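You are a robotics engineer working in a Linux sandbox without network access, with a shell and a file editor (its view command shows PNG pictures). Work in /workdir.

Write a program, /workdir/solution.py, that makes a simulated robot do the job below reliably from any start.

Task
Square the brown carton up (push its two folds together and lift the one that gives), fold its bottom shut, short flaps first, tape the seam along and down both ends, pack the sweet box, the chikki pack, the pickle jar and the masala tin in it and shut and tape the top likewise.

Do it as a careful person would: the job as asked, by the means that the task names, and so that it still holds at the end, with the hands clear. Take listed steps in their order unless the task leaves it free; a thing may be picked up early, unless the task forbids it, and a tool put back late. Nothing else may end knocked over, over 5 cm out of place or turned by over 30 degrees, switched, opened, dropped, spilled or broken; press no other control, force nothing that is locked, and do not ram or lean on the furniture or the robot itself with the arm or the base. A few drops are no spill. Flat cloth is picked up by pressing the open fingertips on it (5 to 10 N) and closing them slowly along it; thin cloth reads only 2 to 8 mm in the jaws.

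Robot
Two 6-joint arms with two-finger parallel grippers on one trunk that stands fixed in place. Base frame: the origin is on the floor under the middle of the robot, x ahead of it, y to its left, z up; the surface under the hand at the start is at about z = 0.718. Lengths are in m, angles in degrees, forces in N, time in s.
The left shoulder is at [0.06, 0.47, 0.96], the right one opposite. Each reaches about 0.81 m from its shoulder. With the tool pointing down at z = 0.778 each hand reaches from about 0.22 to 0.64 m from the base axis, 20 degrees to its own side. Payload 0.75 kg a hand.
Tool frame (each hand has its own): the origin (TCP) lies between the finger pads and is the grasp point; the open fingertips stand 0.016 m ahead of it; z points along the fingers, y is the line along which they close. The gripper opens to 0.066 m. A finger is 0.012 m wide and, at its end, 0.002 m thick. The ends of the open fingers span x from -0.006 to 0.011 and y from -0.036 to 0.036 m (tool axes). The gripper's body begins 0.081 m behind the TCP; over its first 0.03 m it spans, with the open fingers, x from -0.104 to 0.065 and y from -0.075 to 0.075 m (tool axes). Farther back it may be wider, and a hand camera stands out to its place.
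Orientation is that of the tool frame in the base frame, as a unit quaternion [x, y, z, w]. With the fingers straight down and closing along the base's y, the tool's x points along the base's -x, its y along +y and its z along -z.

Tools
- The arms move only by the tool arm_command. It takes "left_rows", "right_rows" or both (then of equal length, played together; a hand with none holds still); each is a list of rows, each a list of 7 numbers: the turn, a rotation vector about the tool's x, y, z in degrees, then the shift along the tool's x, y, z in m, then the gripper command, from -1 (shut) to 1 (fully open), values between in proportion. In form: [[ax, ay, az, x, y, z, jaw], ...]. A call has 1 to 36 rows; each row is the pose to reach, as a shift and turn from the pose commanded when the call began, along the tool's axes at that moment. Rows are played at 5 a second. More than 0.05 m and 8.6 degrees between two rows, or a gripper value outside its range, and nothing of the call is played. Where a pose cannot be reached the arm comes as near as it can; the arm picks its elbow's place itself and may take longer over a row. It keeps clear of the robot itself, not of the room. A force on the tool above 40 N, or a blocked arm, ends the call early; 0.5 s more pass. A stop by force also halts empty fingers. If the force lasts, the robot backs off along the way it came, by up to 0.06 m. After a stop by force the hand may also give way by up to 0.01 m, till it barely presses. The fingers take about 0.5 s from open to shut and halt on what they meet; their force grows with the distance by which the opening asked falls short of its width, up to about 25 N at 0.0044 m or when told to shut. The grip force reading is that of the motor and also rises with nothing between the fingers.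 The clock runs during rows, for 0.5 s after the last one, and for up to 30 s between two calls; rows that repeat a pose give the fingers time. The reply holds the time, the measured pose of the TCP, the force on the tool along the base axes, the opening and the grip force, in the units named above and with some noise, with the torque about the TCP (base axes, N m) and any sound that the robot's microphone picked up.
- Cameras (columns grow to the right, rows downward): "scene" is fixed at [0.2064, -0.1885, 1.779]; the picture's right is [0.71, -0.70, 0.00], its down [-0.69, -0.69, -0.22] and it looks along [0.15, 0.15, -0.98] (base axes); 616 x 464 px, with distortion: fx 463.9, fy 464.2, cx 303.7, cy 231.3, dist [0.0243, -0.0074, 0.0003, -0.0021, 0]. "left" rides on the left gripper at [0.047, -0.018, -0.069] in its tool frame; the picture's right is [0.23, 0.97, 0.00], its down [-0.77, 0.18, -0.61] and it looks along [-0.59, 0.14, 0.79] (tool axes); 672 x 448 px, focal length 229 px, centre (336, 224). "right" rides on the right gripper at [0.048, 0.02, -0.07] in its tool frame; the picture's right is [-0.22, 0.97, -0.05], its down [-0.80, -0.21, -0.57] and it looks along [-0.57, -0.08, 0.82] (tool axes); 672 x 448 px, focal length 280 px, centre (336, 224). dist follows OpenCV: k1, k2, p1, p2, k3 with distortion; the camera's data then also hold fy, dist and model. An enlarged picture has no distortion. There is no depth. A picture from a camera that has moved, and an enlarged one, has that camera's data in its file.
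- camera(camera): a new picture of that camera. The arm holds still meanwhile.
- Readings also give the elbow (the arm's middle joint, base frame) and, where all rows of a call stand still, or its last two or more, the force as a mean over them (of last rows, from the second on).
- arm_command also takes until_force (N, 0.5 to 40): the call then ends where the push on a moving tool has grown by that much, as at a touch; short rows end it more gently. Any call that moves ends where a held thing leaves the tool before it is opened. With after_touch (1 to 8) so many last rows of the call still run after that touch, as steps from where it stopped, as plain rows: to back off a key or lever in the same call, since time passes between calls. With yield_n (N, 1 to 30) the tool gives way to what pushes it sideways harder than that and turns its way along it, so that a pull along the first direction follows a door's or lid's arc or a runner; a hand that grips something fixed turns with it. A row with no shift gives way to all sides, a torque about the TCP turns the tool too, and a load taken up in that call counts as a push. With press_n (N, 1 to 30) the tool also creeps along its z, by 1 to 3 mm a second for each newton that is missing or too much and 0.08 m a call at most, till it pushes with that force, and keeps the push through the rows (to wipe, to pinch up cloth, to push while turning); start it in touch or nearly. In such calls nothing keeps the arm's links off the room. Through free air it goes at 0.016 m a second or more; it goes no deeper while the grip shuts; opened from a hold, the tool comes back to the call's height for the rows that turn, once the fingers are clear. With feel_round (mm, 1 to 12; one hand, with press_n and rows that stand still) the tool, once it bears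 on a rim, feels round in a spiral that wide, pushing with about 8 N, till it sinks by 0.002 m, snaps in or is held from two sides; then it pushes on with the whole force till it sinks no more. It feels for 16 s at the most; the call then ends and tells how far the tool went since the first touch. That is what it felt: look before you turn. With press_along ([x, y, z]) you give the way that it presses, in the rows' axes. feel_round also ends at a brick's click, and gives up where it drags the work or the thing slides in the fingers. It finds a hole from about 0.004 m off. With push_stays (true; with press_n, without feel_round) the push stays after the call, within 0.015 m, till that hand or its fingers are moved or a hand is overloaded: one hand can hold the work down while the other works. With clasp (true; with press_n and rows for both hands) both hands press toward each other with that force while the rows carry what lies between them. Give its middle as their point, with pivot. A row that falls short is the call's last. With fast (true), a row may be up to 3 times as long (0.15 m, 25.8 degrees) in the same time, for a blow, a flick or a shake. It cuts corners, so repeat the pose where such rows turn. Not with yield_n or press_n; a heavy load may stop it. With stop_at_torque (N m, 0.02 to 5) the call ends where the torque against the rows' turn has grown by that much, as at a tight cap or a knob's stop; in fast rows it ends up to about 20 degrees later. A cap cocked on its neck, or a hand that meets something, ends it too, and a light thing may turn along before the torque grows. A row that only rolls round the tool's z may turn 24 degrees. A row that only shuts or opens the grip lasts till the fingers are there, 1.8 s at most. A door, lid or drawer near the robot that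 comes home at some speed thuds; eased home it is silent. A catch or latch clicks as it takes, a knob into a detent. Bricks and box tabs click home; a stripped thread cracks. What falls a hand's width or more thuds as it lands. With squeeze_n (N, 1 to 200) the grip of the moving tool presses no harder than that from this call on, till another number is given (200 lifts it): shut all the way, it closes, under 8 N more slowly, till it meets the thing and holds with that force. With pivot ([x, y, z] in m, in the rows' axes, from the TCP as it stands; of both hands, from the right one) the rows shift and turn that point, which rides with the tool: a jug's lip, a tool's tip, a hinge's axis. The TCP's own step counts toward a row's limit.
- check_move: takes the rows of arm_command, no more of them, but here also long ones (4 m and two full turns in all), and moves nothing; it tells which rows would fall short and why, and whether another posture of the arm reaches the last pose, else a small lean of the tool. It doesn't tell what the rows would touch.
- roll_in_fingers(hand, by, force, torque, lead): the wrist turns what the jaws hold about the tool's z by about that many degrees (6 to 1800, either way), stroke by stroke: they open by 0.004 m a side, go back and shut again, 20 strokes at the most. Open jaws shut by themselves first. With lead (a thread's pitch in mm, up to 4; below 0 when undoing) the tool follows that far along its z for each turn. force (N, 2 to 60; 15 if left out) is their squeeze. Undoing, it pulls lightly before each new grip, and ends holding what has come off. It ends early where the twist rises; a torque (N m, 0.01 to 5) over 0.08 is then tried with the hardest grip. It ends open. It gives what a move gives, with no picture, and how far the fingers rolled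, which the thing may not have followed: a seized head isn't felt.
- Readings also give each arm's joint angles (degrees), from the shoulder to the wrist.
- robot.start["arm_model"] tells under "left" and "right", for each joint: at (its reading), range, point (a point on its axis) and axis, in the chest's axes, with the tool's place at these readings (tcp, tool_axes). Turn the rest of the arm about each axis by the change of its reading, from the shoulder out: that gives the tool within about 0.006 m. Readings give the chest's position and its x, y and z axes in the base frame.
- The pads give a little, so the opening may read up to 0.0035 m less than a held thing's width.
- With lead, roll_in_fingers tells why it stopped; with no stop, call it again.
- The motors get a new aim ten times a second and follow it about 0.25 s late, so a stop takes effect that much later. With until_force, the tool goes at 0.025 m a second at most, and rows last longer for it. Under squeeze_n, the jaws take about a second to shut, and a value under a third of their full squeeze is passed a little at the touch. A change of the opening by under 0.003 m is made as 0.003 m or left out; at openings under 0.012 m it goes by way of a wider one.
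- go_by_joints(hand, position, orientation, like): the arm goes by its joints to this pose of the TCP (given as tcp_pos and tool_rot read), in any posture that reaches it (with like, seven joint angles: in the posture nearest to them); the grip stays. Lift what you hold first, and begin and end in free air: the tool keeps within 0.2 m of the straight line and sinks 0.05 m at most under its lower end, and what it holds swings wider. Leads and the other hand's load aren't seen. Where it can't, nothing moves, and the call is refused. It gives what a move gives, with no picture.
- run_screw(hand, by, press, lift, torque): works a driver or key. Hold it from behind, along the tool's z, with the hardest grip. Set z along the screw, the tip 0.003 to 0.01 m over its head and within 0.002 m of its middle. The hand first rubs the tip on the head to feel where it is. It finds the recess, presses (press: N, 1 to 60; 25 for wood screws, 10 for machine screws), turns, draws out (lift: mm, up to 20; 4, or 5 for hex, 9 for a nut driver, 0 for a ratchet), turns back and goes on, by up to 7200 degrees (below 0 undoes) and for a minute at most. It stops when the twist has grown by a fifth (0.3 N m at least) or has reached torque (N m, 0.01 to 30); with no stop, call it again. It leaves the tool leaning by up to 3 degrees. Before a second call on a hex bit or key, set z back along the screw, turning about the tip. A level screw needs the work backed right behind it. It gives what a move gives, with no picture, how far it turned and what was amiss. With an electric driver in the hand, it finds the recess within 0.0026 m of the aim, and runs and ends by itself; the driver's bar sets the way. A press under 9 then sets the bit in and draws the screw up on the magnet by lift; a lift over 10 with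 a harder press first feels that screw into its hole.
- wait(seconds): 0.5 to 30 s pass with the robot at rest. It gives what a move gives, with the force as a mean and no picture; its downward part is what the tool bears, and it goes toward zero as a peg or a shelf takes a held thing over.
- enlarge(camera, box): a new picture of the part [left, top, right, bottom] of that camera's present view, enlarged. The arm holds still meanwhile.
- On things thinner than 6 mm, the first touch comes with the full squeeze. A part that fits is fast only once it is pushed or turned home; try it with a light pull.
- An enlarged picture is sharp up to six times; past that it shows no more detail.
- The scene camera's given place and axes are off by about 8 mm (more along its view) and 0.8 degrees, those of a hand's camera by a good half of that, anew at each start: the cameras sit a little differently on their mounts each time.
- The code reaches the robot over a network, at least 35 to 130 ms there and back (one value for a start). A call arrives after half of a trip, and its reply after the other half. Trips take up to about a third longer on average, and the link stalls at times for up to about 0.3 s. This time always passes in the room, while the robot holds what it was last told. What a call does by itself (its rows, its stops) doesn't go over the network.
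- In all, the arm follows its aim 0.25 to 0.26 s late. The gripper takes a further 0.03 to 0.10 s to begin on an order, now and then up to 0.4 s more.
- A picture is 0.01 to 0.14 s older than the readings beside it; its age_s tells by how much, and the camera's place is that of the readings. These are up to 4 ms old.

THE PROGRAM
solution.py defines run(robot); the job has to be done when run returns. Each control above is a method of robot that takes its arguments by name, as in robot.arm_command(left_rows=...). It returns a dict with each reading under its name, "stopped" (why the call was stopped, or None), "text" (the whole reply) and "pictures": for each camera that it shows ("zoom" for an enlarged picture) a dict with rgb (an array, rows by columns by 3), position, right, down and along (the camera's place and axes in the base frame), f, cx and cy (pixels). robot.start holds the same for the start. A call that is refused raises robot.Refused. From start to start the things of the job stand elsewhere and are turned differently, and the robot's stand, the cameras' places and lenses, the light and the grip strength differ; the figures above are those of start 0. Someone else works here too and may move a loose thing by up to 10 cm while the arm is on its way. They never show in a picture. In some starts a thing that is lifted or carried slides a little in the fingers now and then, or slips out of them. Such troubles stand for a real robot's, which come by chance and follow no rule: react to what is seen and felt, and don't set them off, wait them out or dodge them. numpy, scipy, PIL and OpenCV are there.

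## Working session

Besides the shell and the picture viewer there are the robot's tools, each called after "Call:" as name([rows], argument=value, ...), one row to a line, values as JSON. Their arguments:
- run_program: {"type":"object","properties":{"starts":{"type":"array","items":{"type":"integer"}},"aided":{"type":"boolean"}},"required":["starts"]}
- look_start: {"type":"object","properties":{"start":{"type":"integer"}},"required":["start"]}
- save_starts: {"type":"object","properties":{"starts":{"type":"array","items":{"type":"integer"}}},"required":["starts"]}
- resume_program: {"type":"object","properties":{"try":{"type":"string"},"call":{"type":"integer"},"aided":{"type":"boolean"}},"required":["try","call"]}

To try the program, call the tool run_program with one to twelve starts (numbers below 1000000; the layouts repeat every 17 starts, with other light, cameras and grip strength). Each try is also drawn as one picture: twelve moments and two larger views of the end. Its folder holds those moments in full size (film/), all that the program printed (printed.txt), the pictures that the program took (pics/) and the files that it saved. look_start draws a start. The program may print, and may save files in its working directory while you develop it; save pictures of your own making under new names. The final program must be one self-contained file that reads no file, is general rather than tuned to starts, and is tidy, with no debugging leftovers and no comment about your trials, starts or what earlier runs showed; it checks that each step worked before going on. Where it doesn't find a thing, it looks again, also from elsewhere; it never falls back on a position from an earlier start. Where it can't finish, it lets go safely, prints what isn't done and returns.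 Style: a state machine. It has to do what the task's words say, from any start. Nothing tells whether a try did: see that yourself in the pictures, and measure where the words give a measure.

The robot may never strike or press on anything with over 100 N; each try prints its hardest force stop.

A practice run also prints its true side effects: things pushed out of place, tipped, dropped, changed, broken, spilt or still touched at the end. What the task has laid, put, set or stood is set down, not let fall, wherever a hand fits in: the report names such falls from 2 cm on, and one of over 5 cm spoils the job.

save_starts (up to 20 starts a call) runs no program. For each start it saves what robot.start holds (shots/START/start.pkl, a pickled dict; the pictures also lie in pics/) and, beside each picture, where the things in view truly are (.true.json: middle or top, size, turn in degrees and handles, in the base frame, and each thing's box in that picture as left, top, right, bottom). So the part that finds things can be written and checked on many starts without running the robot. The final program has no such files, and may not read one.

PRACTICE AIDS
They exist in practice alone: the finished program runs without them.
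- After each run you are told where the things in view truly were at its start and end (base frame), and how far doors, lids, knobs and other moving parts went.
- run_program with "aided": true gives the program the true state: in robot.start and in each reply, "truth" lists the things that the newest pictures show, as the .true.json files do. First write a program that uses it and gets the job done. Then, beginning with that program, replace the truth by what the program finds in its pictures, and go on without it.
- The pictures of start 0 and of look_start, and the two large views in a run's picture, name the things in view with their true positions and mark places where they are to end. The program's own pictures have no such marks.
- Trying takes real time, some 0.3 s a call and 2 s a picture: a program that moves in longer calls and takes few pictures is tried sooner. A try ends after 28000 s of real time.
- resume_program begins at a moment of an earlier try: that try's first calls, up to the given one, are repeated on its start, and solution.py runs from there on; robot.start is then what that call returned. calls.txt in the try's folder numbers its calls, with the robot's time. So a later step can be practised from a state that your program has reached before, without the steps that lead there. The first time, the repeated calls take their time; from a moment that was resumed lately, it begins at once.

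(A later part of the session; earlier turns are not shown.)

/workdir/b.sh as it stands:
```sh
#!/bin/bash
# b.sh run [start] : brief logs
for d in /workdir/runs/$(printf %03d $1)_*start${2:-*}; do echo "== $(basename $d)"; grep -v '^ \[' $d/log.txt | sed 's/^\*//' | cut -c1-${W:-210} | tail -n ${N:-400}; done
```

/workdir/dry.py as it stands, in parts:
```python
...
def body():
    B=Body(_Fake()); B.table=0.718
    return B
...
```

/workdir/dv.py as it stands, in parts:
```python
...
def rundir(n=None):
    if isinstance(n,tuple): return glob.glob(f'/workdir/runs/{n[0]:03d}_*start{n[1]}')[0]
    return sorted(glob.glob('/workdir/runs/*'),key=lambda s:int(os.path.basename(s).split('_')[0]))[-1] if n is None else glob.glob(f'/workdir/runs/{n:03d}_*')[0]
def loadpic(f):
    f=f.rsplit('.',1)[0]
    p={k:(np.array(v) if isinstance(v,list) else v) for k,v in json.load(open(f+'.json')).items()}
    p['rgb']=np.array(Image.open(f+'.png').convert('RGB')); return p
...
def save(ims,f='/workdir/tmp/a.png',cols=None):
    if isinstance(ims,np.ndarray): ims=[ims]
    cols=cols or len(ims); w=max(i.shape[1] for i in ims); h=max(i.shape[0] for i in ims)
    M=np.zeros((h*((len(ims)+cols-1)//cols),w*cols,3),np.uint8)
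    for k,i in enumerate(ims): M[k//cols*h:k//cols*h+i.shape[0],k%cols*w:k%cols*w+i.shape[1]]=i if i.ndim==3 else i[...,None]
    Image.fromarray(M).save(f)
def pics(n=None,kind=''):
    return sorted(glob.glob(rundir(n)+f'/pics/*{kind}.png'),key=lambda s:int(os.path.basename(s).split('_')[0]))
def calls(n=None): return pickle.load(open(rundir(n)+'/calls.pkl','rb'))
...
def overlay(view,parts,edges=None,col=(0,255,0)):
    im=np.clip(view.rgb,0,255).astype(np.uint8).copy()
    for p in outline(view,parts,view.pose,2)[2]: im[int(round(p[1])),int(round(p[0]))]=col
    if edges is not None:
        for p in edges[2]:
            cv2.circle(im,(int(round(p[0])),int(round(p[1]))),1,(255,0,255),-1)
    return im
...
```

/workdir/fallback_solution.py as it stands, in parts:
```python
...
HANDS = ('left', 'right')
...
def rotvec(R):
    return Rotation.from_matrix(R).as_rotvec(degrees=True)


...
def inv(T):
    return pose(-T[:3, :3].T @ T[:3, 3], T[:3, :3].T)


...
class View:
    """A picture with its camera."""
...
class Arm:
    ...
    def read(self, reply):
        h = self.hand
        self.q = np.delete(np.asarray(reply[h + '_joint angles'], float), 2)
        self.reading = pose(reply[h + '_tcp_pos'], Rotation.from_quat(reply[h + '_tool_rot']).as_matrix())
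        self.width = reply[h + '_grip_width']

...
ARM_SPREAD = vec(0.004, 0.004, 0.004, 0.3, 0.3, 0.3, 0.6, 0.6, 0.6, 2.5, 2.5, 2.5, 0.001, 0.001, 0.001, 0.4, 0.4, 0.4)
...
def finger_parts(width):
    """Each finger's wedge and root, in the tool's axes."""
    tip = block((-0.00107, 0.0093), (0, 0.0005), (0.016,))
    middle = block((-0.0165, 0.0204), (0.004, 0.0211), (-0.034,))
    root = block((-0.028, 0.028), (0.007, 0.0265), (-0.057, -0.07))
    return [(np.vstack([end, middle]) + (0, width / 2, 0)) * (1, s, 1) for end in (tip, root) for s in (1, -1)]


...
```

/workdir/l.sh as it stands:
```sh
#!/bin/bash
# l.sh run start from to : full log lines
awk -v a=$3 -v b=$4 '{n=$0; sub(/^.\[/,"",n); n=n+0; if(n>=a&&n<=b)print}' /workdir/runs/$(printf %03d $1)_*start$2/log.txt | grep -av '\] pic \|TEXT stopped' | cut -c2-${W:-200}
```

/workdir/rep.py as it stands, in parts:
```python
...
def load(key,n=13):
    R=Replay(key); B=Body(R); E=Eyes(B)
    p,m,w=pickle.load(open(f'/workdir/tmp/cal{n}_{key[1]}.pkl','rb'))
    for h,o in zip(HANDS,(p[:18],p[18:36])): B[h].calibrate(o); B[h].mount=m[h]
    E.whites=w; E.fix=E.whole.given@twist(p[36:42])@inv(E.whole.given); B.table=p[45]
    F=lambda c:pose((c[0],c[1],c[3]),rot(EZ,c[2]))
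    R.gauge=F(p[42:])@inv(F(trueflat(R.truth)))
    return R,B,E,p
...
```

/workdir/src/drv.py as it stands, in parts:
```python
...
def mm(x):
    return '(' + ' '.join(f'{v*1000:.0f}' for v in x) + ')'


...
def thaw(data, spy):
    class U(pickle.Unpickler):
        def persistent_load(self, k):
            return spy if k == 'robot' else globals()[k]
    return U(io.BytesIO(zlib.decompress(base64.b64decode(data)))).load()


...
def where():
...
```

View /workdir/tmp/a.png

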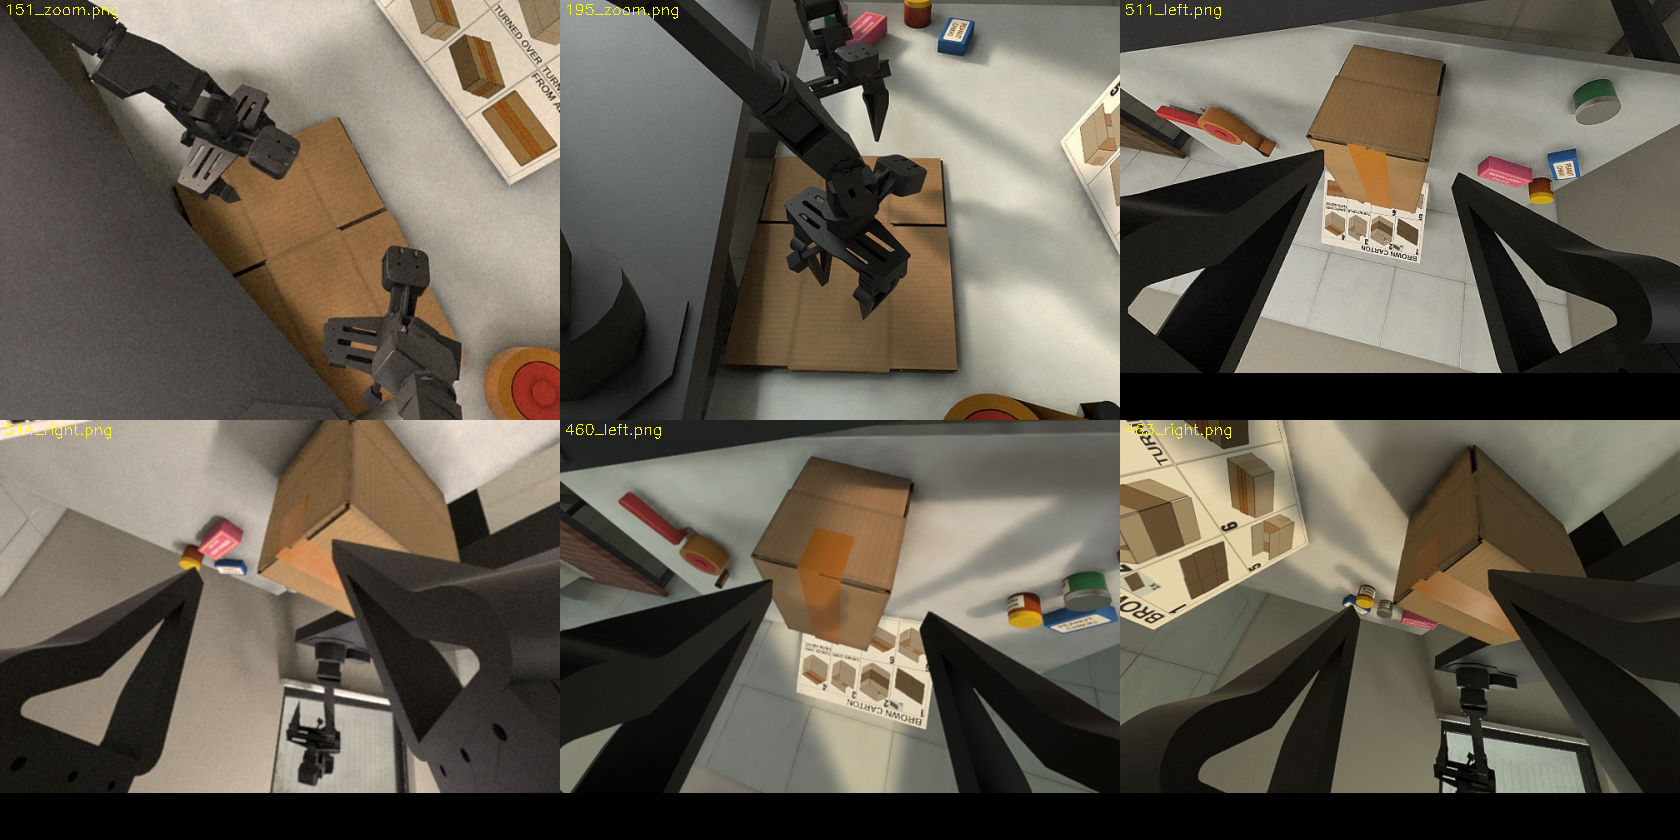

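```bash
cd /workdir && export OMP_NUM_THREADS=1 OPENBLAS_NUM_THREADS=1 && cat > tmp/t.py <<'E'
exec(open('/workdir/dv.py').read())
for run,idx in (((69,117),(160,162,163)),((69,105),(124,126)),((69,116),(141,142))):
  C=calls(run)
  for i in idx:
    r=C[i-1][2]; print(run,i,r['right_joint angles'],r['right_tcp_pos'],r['right_ft_torque'],r['right_wrist_force'])
    print('    ',[(t['name'][13:],round(t['centre'][2]*1000),t.get('now'),t.get('tilt')) for t in r.get('truth',[]) if 'flap' not in t['name'] and 'carton' in t['name'] and 'inside' not in t['name']])
E
python3 tmp/t.py; W=200 ./l.sh 69 116 402 446 | sed 's/BBF=[^l]*//; s/ y-1[0-9] t90 / /; s/roll R//' | cut -c1-120
```

```text
(69, 117) 160 [17.5, 9.4, 0.0, 137.3, -0.2, 32.0, -25.7] [0.3244, -0.3872, 0.7957] [-0.04, 0.33, -0.07] [3.7, 1.6, 5.6]
     [('', 727, None, 0), ('right wall', 730, 2.0, None), ('left wall', 734, 2.0, None), ('back wall', 736, 178.0, None)]
(69, 117) 162 [17.5, 18.4, 0.0, 137.9, -0.4, 22.3, -25.8] [0.3237, -0.3872, 0.7517] [0.41, 1.1, 0.14] [-6.0, -2.5, 30.9]
     [('', 731, None, 2), ('right wall', 727, 2.0, None), ('left wall', 739, 2.0, None), ('back wall', 735, 178.0, None)]
(69, 117) 163 [17.7, 18.7, 0.0, 137.0, -0.3, 23.4, -26.5] [0.326, -0.3852, 0.7518] [0.15, -0.04, 0.02] [1.0, 1.9, -1.1]
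     [('', 731, None, 2), ('right wall', 727, 2.0, None), ('left wall', 739, 2.0, None), ('back wall', 735, 178.0, None)]
(69, 105) 124 [15.1, 1.3, 0.0, 153.6, -1.9, 23.8, -27.2] [0.2524, -0.421, 0.7875] [-0.1, 0.18, 0.03] [2.5, 1.4, 7.9]
     [('', 719, None, 0), ('back wall', 728, 178.0, None), ('left wall', 726, 2.0, None)]
(69, 105) 126 [15.2, 13.9, 0.0, 153.9, -3.5, 10.8, -26.1] [0.2514, -0.4205, 0.7443] [0.61, 0.35, 0.01] [2.1, 0.8, 10.2]
     [('', 723, None, 2), ('back wall', 727, 178.0, None), ('left wall', 731, 2.0, None)]
(69, 116) 141 [20.9, 17.1, 0.0, 142.4, -2.6, 20.1, -14.3] [0.296, -0.3829, 0.7484] [0.07, 0.65, 0.07] [-1.8, -1.4, 16.1]
     [('', 724, None, 1), ('left wall', 731, 2.0, None), ('back wall', 731, 178.0, None)]
(69, 116) 142 [29.3, 35.5, 0.0, 102.3, -2.9, 42.2, -18.9] [0.433, -0.2685, 0.7475] [0.38, 0.05, 0.07] [-13.3, -9.4, 14.3]
     [('', 724, None, 1), ('left wall', 731, 2.0, None), ('back wall', 731, 178.0, None)]
[402] (115 -13 281)e(1 -2 1)w22F(3 -6 0) C(378 -93 854) load(144 -34 285) y-2 t98
[403] (115 -12 278)e(1 -0 -1)w22F(5 -11 -1) C(378 -93 854) load(144 -33 284) y-2 t98
[404] (121 -14 277)e(1 -1 -2)w22F(-12 13 -10) C(380 -93 854) load(150 -35 283) y-3 t97
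[405] (122 -14 278)e(2 -1 -2)w22F(-13 13 -10) C(381 -94 854) load(151 -36 283) y-3 t98
[406] (115 -12 278)e(0 -1 -2)w22F(4 -8 -2) C(381 -94 854) load(144 -33 283) y-2 t98
[407]   held p101 tape gun s0.76 (-0 0 -0) [ 1.6 -1.7  0.2] err (7 -1 -1) (8 -2 -2)
[408] (113 -11 279)e(-0 0 -1)w22F(-0 2 2) C(381 -94 854) load(143 -32 284) y0 t100
[409] (122 -14 277)e(3 -1 -3)w22F(-10 15 -10) C(382 -94 854) load(151 -35 283) y-2 t99
[410] (122 -15 277)e(3 -2 -3)w22F(-10 11 -9) C(382 -95 854) load(151 -36 283) y-1 t99
[411] (133 -16 272)e(2 -1 -2)w22F(-10 12 -9) C(382 -95 854) load(162 -38 274) y-1 t100
[412] (133 -17 271)e(2 -1 -3)w22F(-9 13 -9) C(382 -95 854) load(162 -38 274) y0 t100
[413] (124 -15 273)e(-1 -1 -1)w22F(6 -11 -1) C(382 -95 854) load(154 -36 275) y0 t101
[414]   held p102 tape gun s0.82 (0 0 -2) [ 0.7 -2.   0.1] err (8 -1 -3) (8 -1 -3)
[415] (122 -15 273)e(-2 0 -1)w22F(-2 5 -1) C(382 -95 854) load(152 -35 274) y2 t102
[416] (125 -15 273)e(1 0 -1)w22F(-4 10 -11) C(382 -95 854) load(155 -35 274) y2 t102
[417] (124 -15 274)e(0 0 -0)w22F(-1 9 -11) C(382 -95 854) load(154 -35 276) y2 t102
[418] (133 -18 274)e(3 -1 0)w22F(-11 12 -10) C(383 -95 854) load(162 -39 277) y1 t102
[419] (133 -18 274)e(3 -1 0)w22F(-10 12 -12) C(383 -95 854) load(163 -38 277) y1 t102
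[420] (125 -15 276)e(1 -0 1)w22F(5 -10 -1) C(383 -95 854) load(155 -36 277) y2 t102
[421]   held p103 tape gun s0.83 (-0 -0 1) [-0.4  1.  -0.1] err (9 -2 -2) (8 -2 -2)
[422] (126 -15 274)e(1 -1 -0)w22F(4 -11 -4) C(383 -95 854) load(155 -36 276) y1 t102
[423] (133 -17 273)e(3 -1 -1)w22F(-10 14 -10) C(384 -95 854) load(163 -38 275) y0 t101
[424] (135 -18 275)e(4 -2 1)w22F(-12 14 -10) C(384 -95 854) load(164 -39 277) y0 t101
[425] (142 -19 267)e(3 -1 0)w22F(-8 12 -10) C(384 -95 854) load(172 -41 267) y1 t101
[426] (143 -20 268)e(4 -2 0)w22F(-11 13 -9) C(384 -95 854) load(172 -41 267) y1 t102
[427] (135 -19 267)e(2 -2 0)w22F(5 -11 -0) C(384 -95 854) load(164 -39 267) y2 t102
[428]   held p104 tape gun s0.73 (0 0 -0) [ 0.6 -0.6 -0.5] err (9 -1 -2) (9 -1 -3)
[429] (134 -18 269)e(1 -1 2)w22F(1 2 3) C(384 -95 854) load(163 -38 268) y2 t103
[430] (133 -17 269)e(1 -1 2)w22F(-1 2 3) C(384 -95 854) load(163 -38 268) y3 t103
[431] (131 -16 264)e(-1 0 -3)w22F(1 -9 -2) C(384 -95 854) load(161 -37 263) y3 t102
[432] (133 -17 268)e(-0 -0 0)w22F(2 0 -12) C(384 -95 854) load(162 -38 267) y2 t103
[433] (141 -19 267)e(2 -1 -0)w22F(-10 14 -10) C(384 -95 854) load(170 -40 267) y1 t102
[434] (141 -20 268)e(3 -1 1)w22F(-10 10 -8) C(384 -95 854) load(171 -41 268) y1 t102
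[435] (133 -18 268)e(0 -1 0)w22F(4 -9 -2) C(384 -95 854) load(162 -39 267) y1 t103
[436]   held p105 tape gun s0.72 (0 -0 -1) [ 0.7 -1.9 -0.5] err (9 -2 -3) (9 -2 -3)
[437] (130 -16 268)e(-2 0 0)w22F(-1 2 2) C(384 -95 854) load(160 -36 267) y4 t104
[438] (133 -17 268)e(1 0 0)w22F(-1 3 1) C(384 -95 854) load(163 -37 267) y4 t104
[439] (142 -20 266)e(4 -1 -2)w22F(-10 11 -9) C(385 -95 854) load(172 -40 266) y3 t103
[440] (142 -20 267)e(4 -1 -1)w22F(-9 13 -9) C(385 -95 854) load(172 -41 266) y3 t103
[441] (143 -21 266)e(4 -2 -3)w22F(-7 7 -13) C(385 -95 854) load(172 -41 266) y3 t103
[442] (154 -22 278)e(4 -1 -2)w22F(-8 13 -11) C(385 -95 854) load(183 -43 274) y4 t104
[443] (164 -25 287)e(3 -1 -2)w22F(-8 11 -9) C(385 -95 854) load(193 -46 281) y5 t105
[444] HEARD snap
[444] (176 -29 296)e(1 -1 -2)w22F(-6 9 -12) C(385 -96 854) load(204 -49 287) y6 t106
[445] (172 -28 302)e(2 -1 -4)w22F(-1 1 -14) C(385 -96 854) load(198 -48 289) y9 t106
[446] (169 -27 353)e(-1 -1 -6)w22F(-2 2 -12) C(385 -96 854) load(194 -47 337) y12 t107
```

```bash
cd /workdir && export OMP_NUM_THREADS=1 OPENBLAS_NUM_THREADS=1 && cat > ld.py <<'E'
"""exec this: offline access to a run's marks and perception records with the CURRENT sources"""
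exec(open('/workdir/dv.py').read())
for _p in ('kin','vis','arms','eyes','job','drv'): exec(compile(open(f'/workdir/src/{_p}.py').read(),f'/workdir/src/{_p}.py','exec'))
CALL0=0; cv2.setNumThreads(1)
class _R:
    class Refused(Exception): pass
def mark(run,n):
    M=pickle.load(open(rundir(run)+'/marks.pkl','rb')); return thaw(M[str(n) if n!=-1 else list(M)[-1]][1],_R)
def view(run,i,_c={}):
    if run not in _c: _c[run]=pickle.load(open(rundir(run)+'/seen.pkl','rb'))[1],[p for p in pics(run) if not os.path.basename(p).startswith('000')]
    d=_c[run][0][i]; v=View(loadpic(_c[run][1][i-1])); sh=v.hidden.shape
    v.__dict__.update(d); v.hidden=np.frombuffer(zlib.decompress(d['hidden']),np.uint8).reshape(sh).copy(); v.index=i
    return v
def seen(run,name):
    """(call, state, (args, result, table, gauge, truth, fresh, tools))"""
    class U(pickle.Unpickler):
        def persistent_load(self,k): return k if isinstance(k,int) else globals().get(k)
    return [(c,st,U(io.BytesIO(zlib.decompress(base64.b64decode(b)))).load()) for n,c,st,b in pickle.load(open(rundir(run)+'/seen.pkl','rb'))[0] if n==name]
def bright(im): return np.clip(255*(im/255.)**0.6,0,255).astype(np.uint8)
E
cat > tmp/t.py <<'E'
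exec(open('/workdir/ld.py').read())
ims=[]
for s in (105,117,116,103,106,112):
    J=mark((69,s),1)[0]; V=J.eyes.series[0][0]
    for h in HANDS:
        a=J.body[h]; D=inv(a.bracket)@a.mount; vs=[v for v in V if v.camera==h]
        print(s,h,mm(D[:3,3]),rotvec(D[:3,:3]).round(1),(J.eyes.known[18*(h=='right'):][:18]/np.where(ARM_SPREAD<0.01,0.001,1)).round(1),'q3',sorted(round(v.arms[h][0][2]) for v in vs))
        if h=='right' and s in(105,117,116,103):
            v=copy.copy(vs[0]); v.rgb=bright(np.mean([x.rgb for x in vs],0)); v.pose=a.mount
            ims.append(overlay(v,finger_parts(v.arms[h][2])[:2])[100:400])
save(ims,cols=2)
E
python3 tmp/t.py; ./b.sh 69 116 | grep -a 'held.*gun' | cut -c1-120 | head -14
```

```text
105 left (-0 3 4) [-0.4  0.1 -0.3] [-0.   0.9 -2.2 -0.2  0.2  0.2 -0.7 -0.3 -0.   1.5  2.4 -4.8  0.8  0.3 -0.4 -0.5  0.4  0.1] q3 [33, 35, 41, 63, 71, 74, 80, 101]
105 right (-4 -5 8) [-0.3  0.3 -1.2] [-0.  -1.7  2.4 -0.   0.1 -0.2 -0.6 -0.1 -0.3  1.8  1.2  3.3  1.   2.3 -5.2 -0.3  0.2  0.1] q3 [61, 69, 98, 116, 122, 124, 125, 130]
117 left (-3 -5 5) [ 0.4 -0.2 -0.5] [ 0.   4.7  0.3 -0.2 -0.   0.  -0.1  0.4 -0.6  3.1 -1.9 -0.5 -0.1  0.4  0.6  0.2  0.5  0. ] q3 [31, 36, 39, 83, 86, 88, 105, 105]
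117 right (0 -1 21) [-0.2  0.1  0. ] [ 1.8 -2.9  1.  -0.1  0.1 -0.1 -0.2 -0.1  0.2 -0.   1.  -0.2 -1.7  0.6 -4.6 -0.2  0.1 -0. ] q3 [47, 64, 74, 100, 108, 120, 123, 129]
116 left (1 -1 -3) [-0.  -0.1 -0.4] [-1.4  0.9 -1.6 -0.2  0.2 -0.1  0.4 -0.1 -0.2 -1.8 -0.  -2.6 -0.6  0.1 -0.4  0.3  0.5  0.1] q3 [32, 42, 80, 82, 92, 92, 94, 102]
116 right (4 0 -4) [-0.3  0.1  0.3] [ 1.7 -1.7  1.4  0.1  0.3 -0.1 -0.2 -0.2 -0.4  2.9  0.4 -5.3 -0.3 -0.3 -0.2  0.2  0.5 -0.1] q3 [52, 80, 80, 96, 101, 104, 131, 132]
103 left (-2 -1 -1) [-0.3 -0.3 -0.6] [-2.5  0.2  0.9  0.1  0.1 -0.1  0.5 -0.   0.1 -3.1 -0.6 -0.9 -0.8 -0.3 -0.1 -0.4  0.1  0. ] q3 [33, 45, 62, 78, 85, 90, 100, 118]
103 right (-1 -2 1) [-0.3  0.2  0.3] [ 1.5  0.1 -0.3  0.4  0.5 -0.1 -0.4 -0.3 -0.4  2.   0.5 -0.5 -0.4  1.8 -0.8  0.4  0.2 -0. ] q3 [42, 58, 87, 93, 105, 107, 109, 125]
106 left (-1 1 1) [-0.6 -0.2  0. ] [ 1.3  0.1 -0.5 -0.1 -0.1 -0.   0.2 -0.  -0.1 -0.9  0.1  0.2 -0.5 -1.   0.8 -0.1  0.   0. ] q3 [37, 38, 55, 62, 71, 102, 107, 114]
106 right (-4 -1 3) [-0.1  0.1 -0.1] [-2.1  0.3  0.6  0.2 -0.1  0.   0.1 -0.1  0.2 -0.4 -2.   4.5 -1.2  0.7 -0.2  0.   0.5  0.1] q3 [45, 47, 60, 93, 104, 107, 122, 130]
112 left (0 1 5) [-0.3 -0.2 -0.4] [-2.8  1.3 -0.   0.1 -0.5 -0.2  0.6  0.2  0.3 -2.   0.2 -0.8 -0.3  0.2 -0.1  0.   0.1  0. ] q3 [36, 41, 47, 65, 80, 94, 95, 110]
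112 right (2 -2 3) [-0.1  0.1  0.5] [ 3.4 -2.  -0.   0.3 -0.2 -0.2 -0.8  0.1  0.   3.7  2.4 -0.6 -0.5 -0.8  0.8  0.1  0.3  0. ] q3 [42, 49, 49, 121, 124, 125, 126, 134]
[353]   held p94 tape gun s0.81 (4 2 -1) [  1.5 -11.2  -0.8] err (1 3 -6) (1 -1 -2)
[355]   held p95 tape gun s0.78 (0 0 -0) [-0.2 -0.   0.1] err (2 -0 -3) (2 -0 -2)
[363]   held p96 tape gun s0.77 (-2 -0 -1) [-0.6  1.3  0.4] err (1 -0 -1) (2 1 -2)
[371]   held p97 tape gun s0.77 (-1 0 -0) [ 0.   0.9 -0.1] err (1 0 -2) (2 0 -3)
[382]   held p98 tape gun s0.73 (0 0 -1) [ 0.2 -1.  -0.1] err (2 0 -2) (2 0 -3)
[395]   held p99 tape gun s0.70 (1 1 -7) [ 2.4 -7.4  1.2] err (3 -1 -0) (7 -2 -1)
[401]   held p100 tape gun s0.82 (-0 0 0) [ 1.5 -0.3 -0.1] err (8 -1 -0) (8 -1 -1)
[407]   held p101 tape gun s0.76 (-0 0 -0) [ 1.6 -1.7  0.2] err (7 -1 -1) (8 -2 -2)
[414]   held p102 tape gun s0.82 (0 0 -2) [ 0.7 -2.   0.1] err (8 -1 -3) (8 -1 -3)
[421]   held p103 tape gun s0.83 (-0 -0 1) [-0.4  1.  -0.1] err (9 -2 -2) (8 -2 -2)
[428]   held p104 tape gun s0.73 (0 0 -0) [ 0.6 -0.6 -0.5] err (9 -1 -2) (9 -1 -3)
[436]   held p105 tape gun s0.72 (0 -0 -1) [ 0.7 -1.9 -0.5] err (9 -2 -3) (9 -2 -3)
[451]   held p106 tape gun s0.79 (2 -1 10) [-5.9 10.3  0. ] err (4 9 -1) (0 3 0)
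[500]   held p123 tape gun s0.70 (2 3 -2) [  1.6 -10.6  -0.2] err (1 6 -5) (2 1 -3)
```

View /workdir/tmp/a.png

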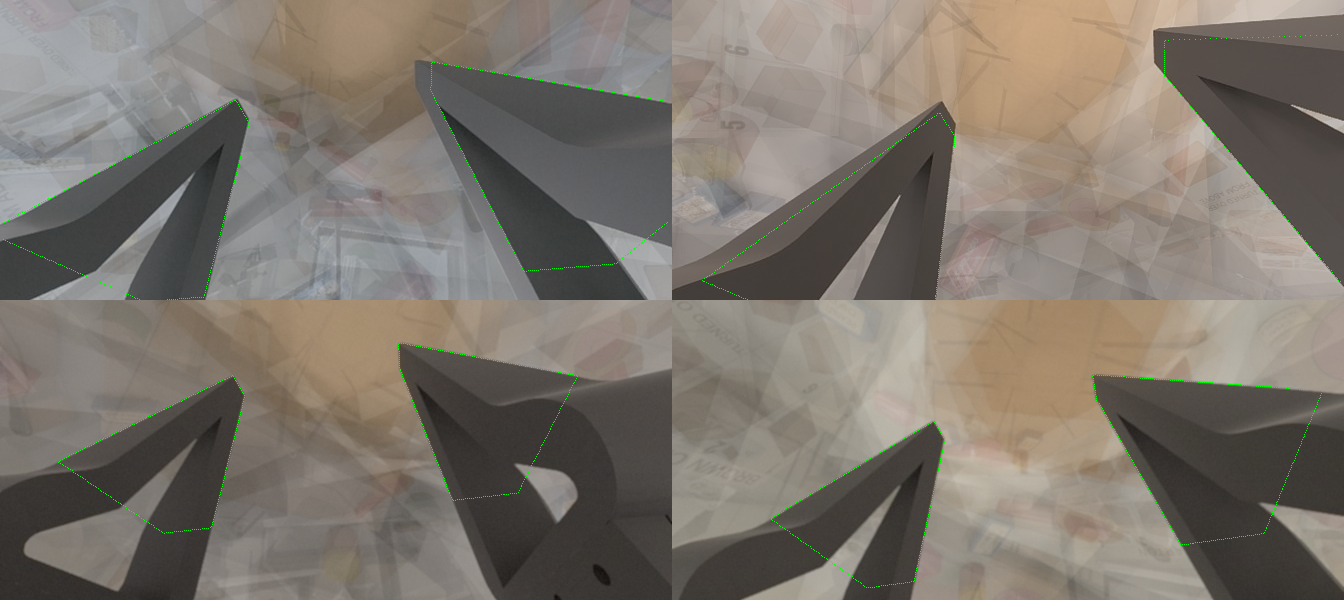

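```bash
cd /workdir && wc -l src/*.py && ls
```

```text
   341 src/arms.py
    66 src/arms0.py
   240 src/dev.py
     2 src/devcal.py
   246 src/drv.py
   347 src/eyes.py
   934 src/job.py
   147 src/kin.py
     9 src/main.py
   296 src/vis.py
  2628 total
b.sh
dry.py
dry2.py
dv.py
ed.py
exp
fallback_solution.py
l.sh
ld.py
mk.py
mont.py
old
pics
pv.py
rep.py
runs
shots
show.sh
sim.py
simq.sh
solution.py
src
start0
tmp
tr.py
```

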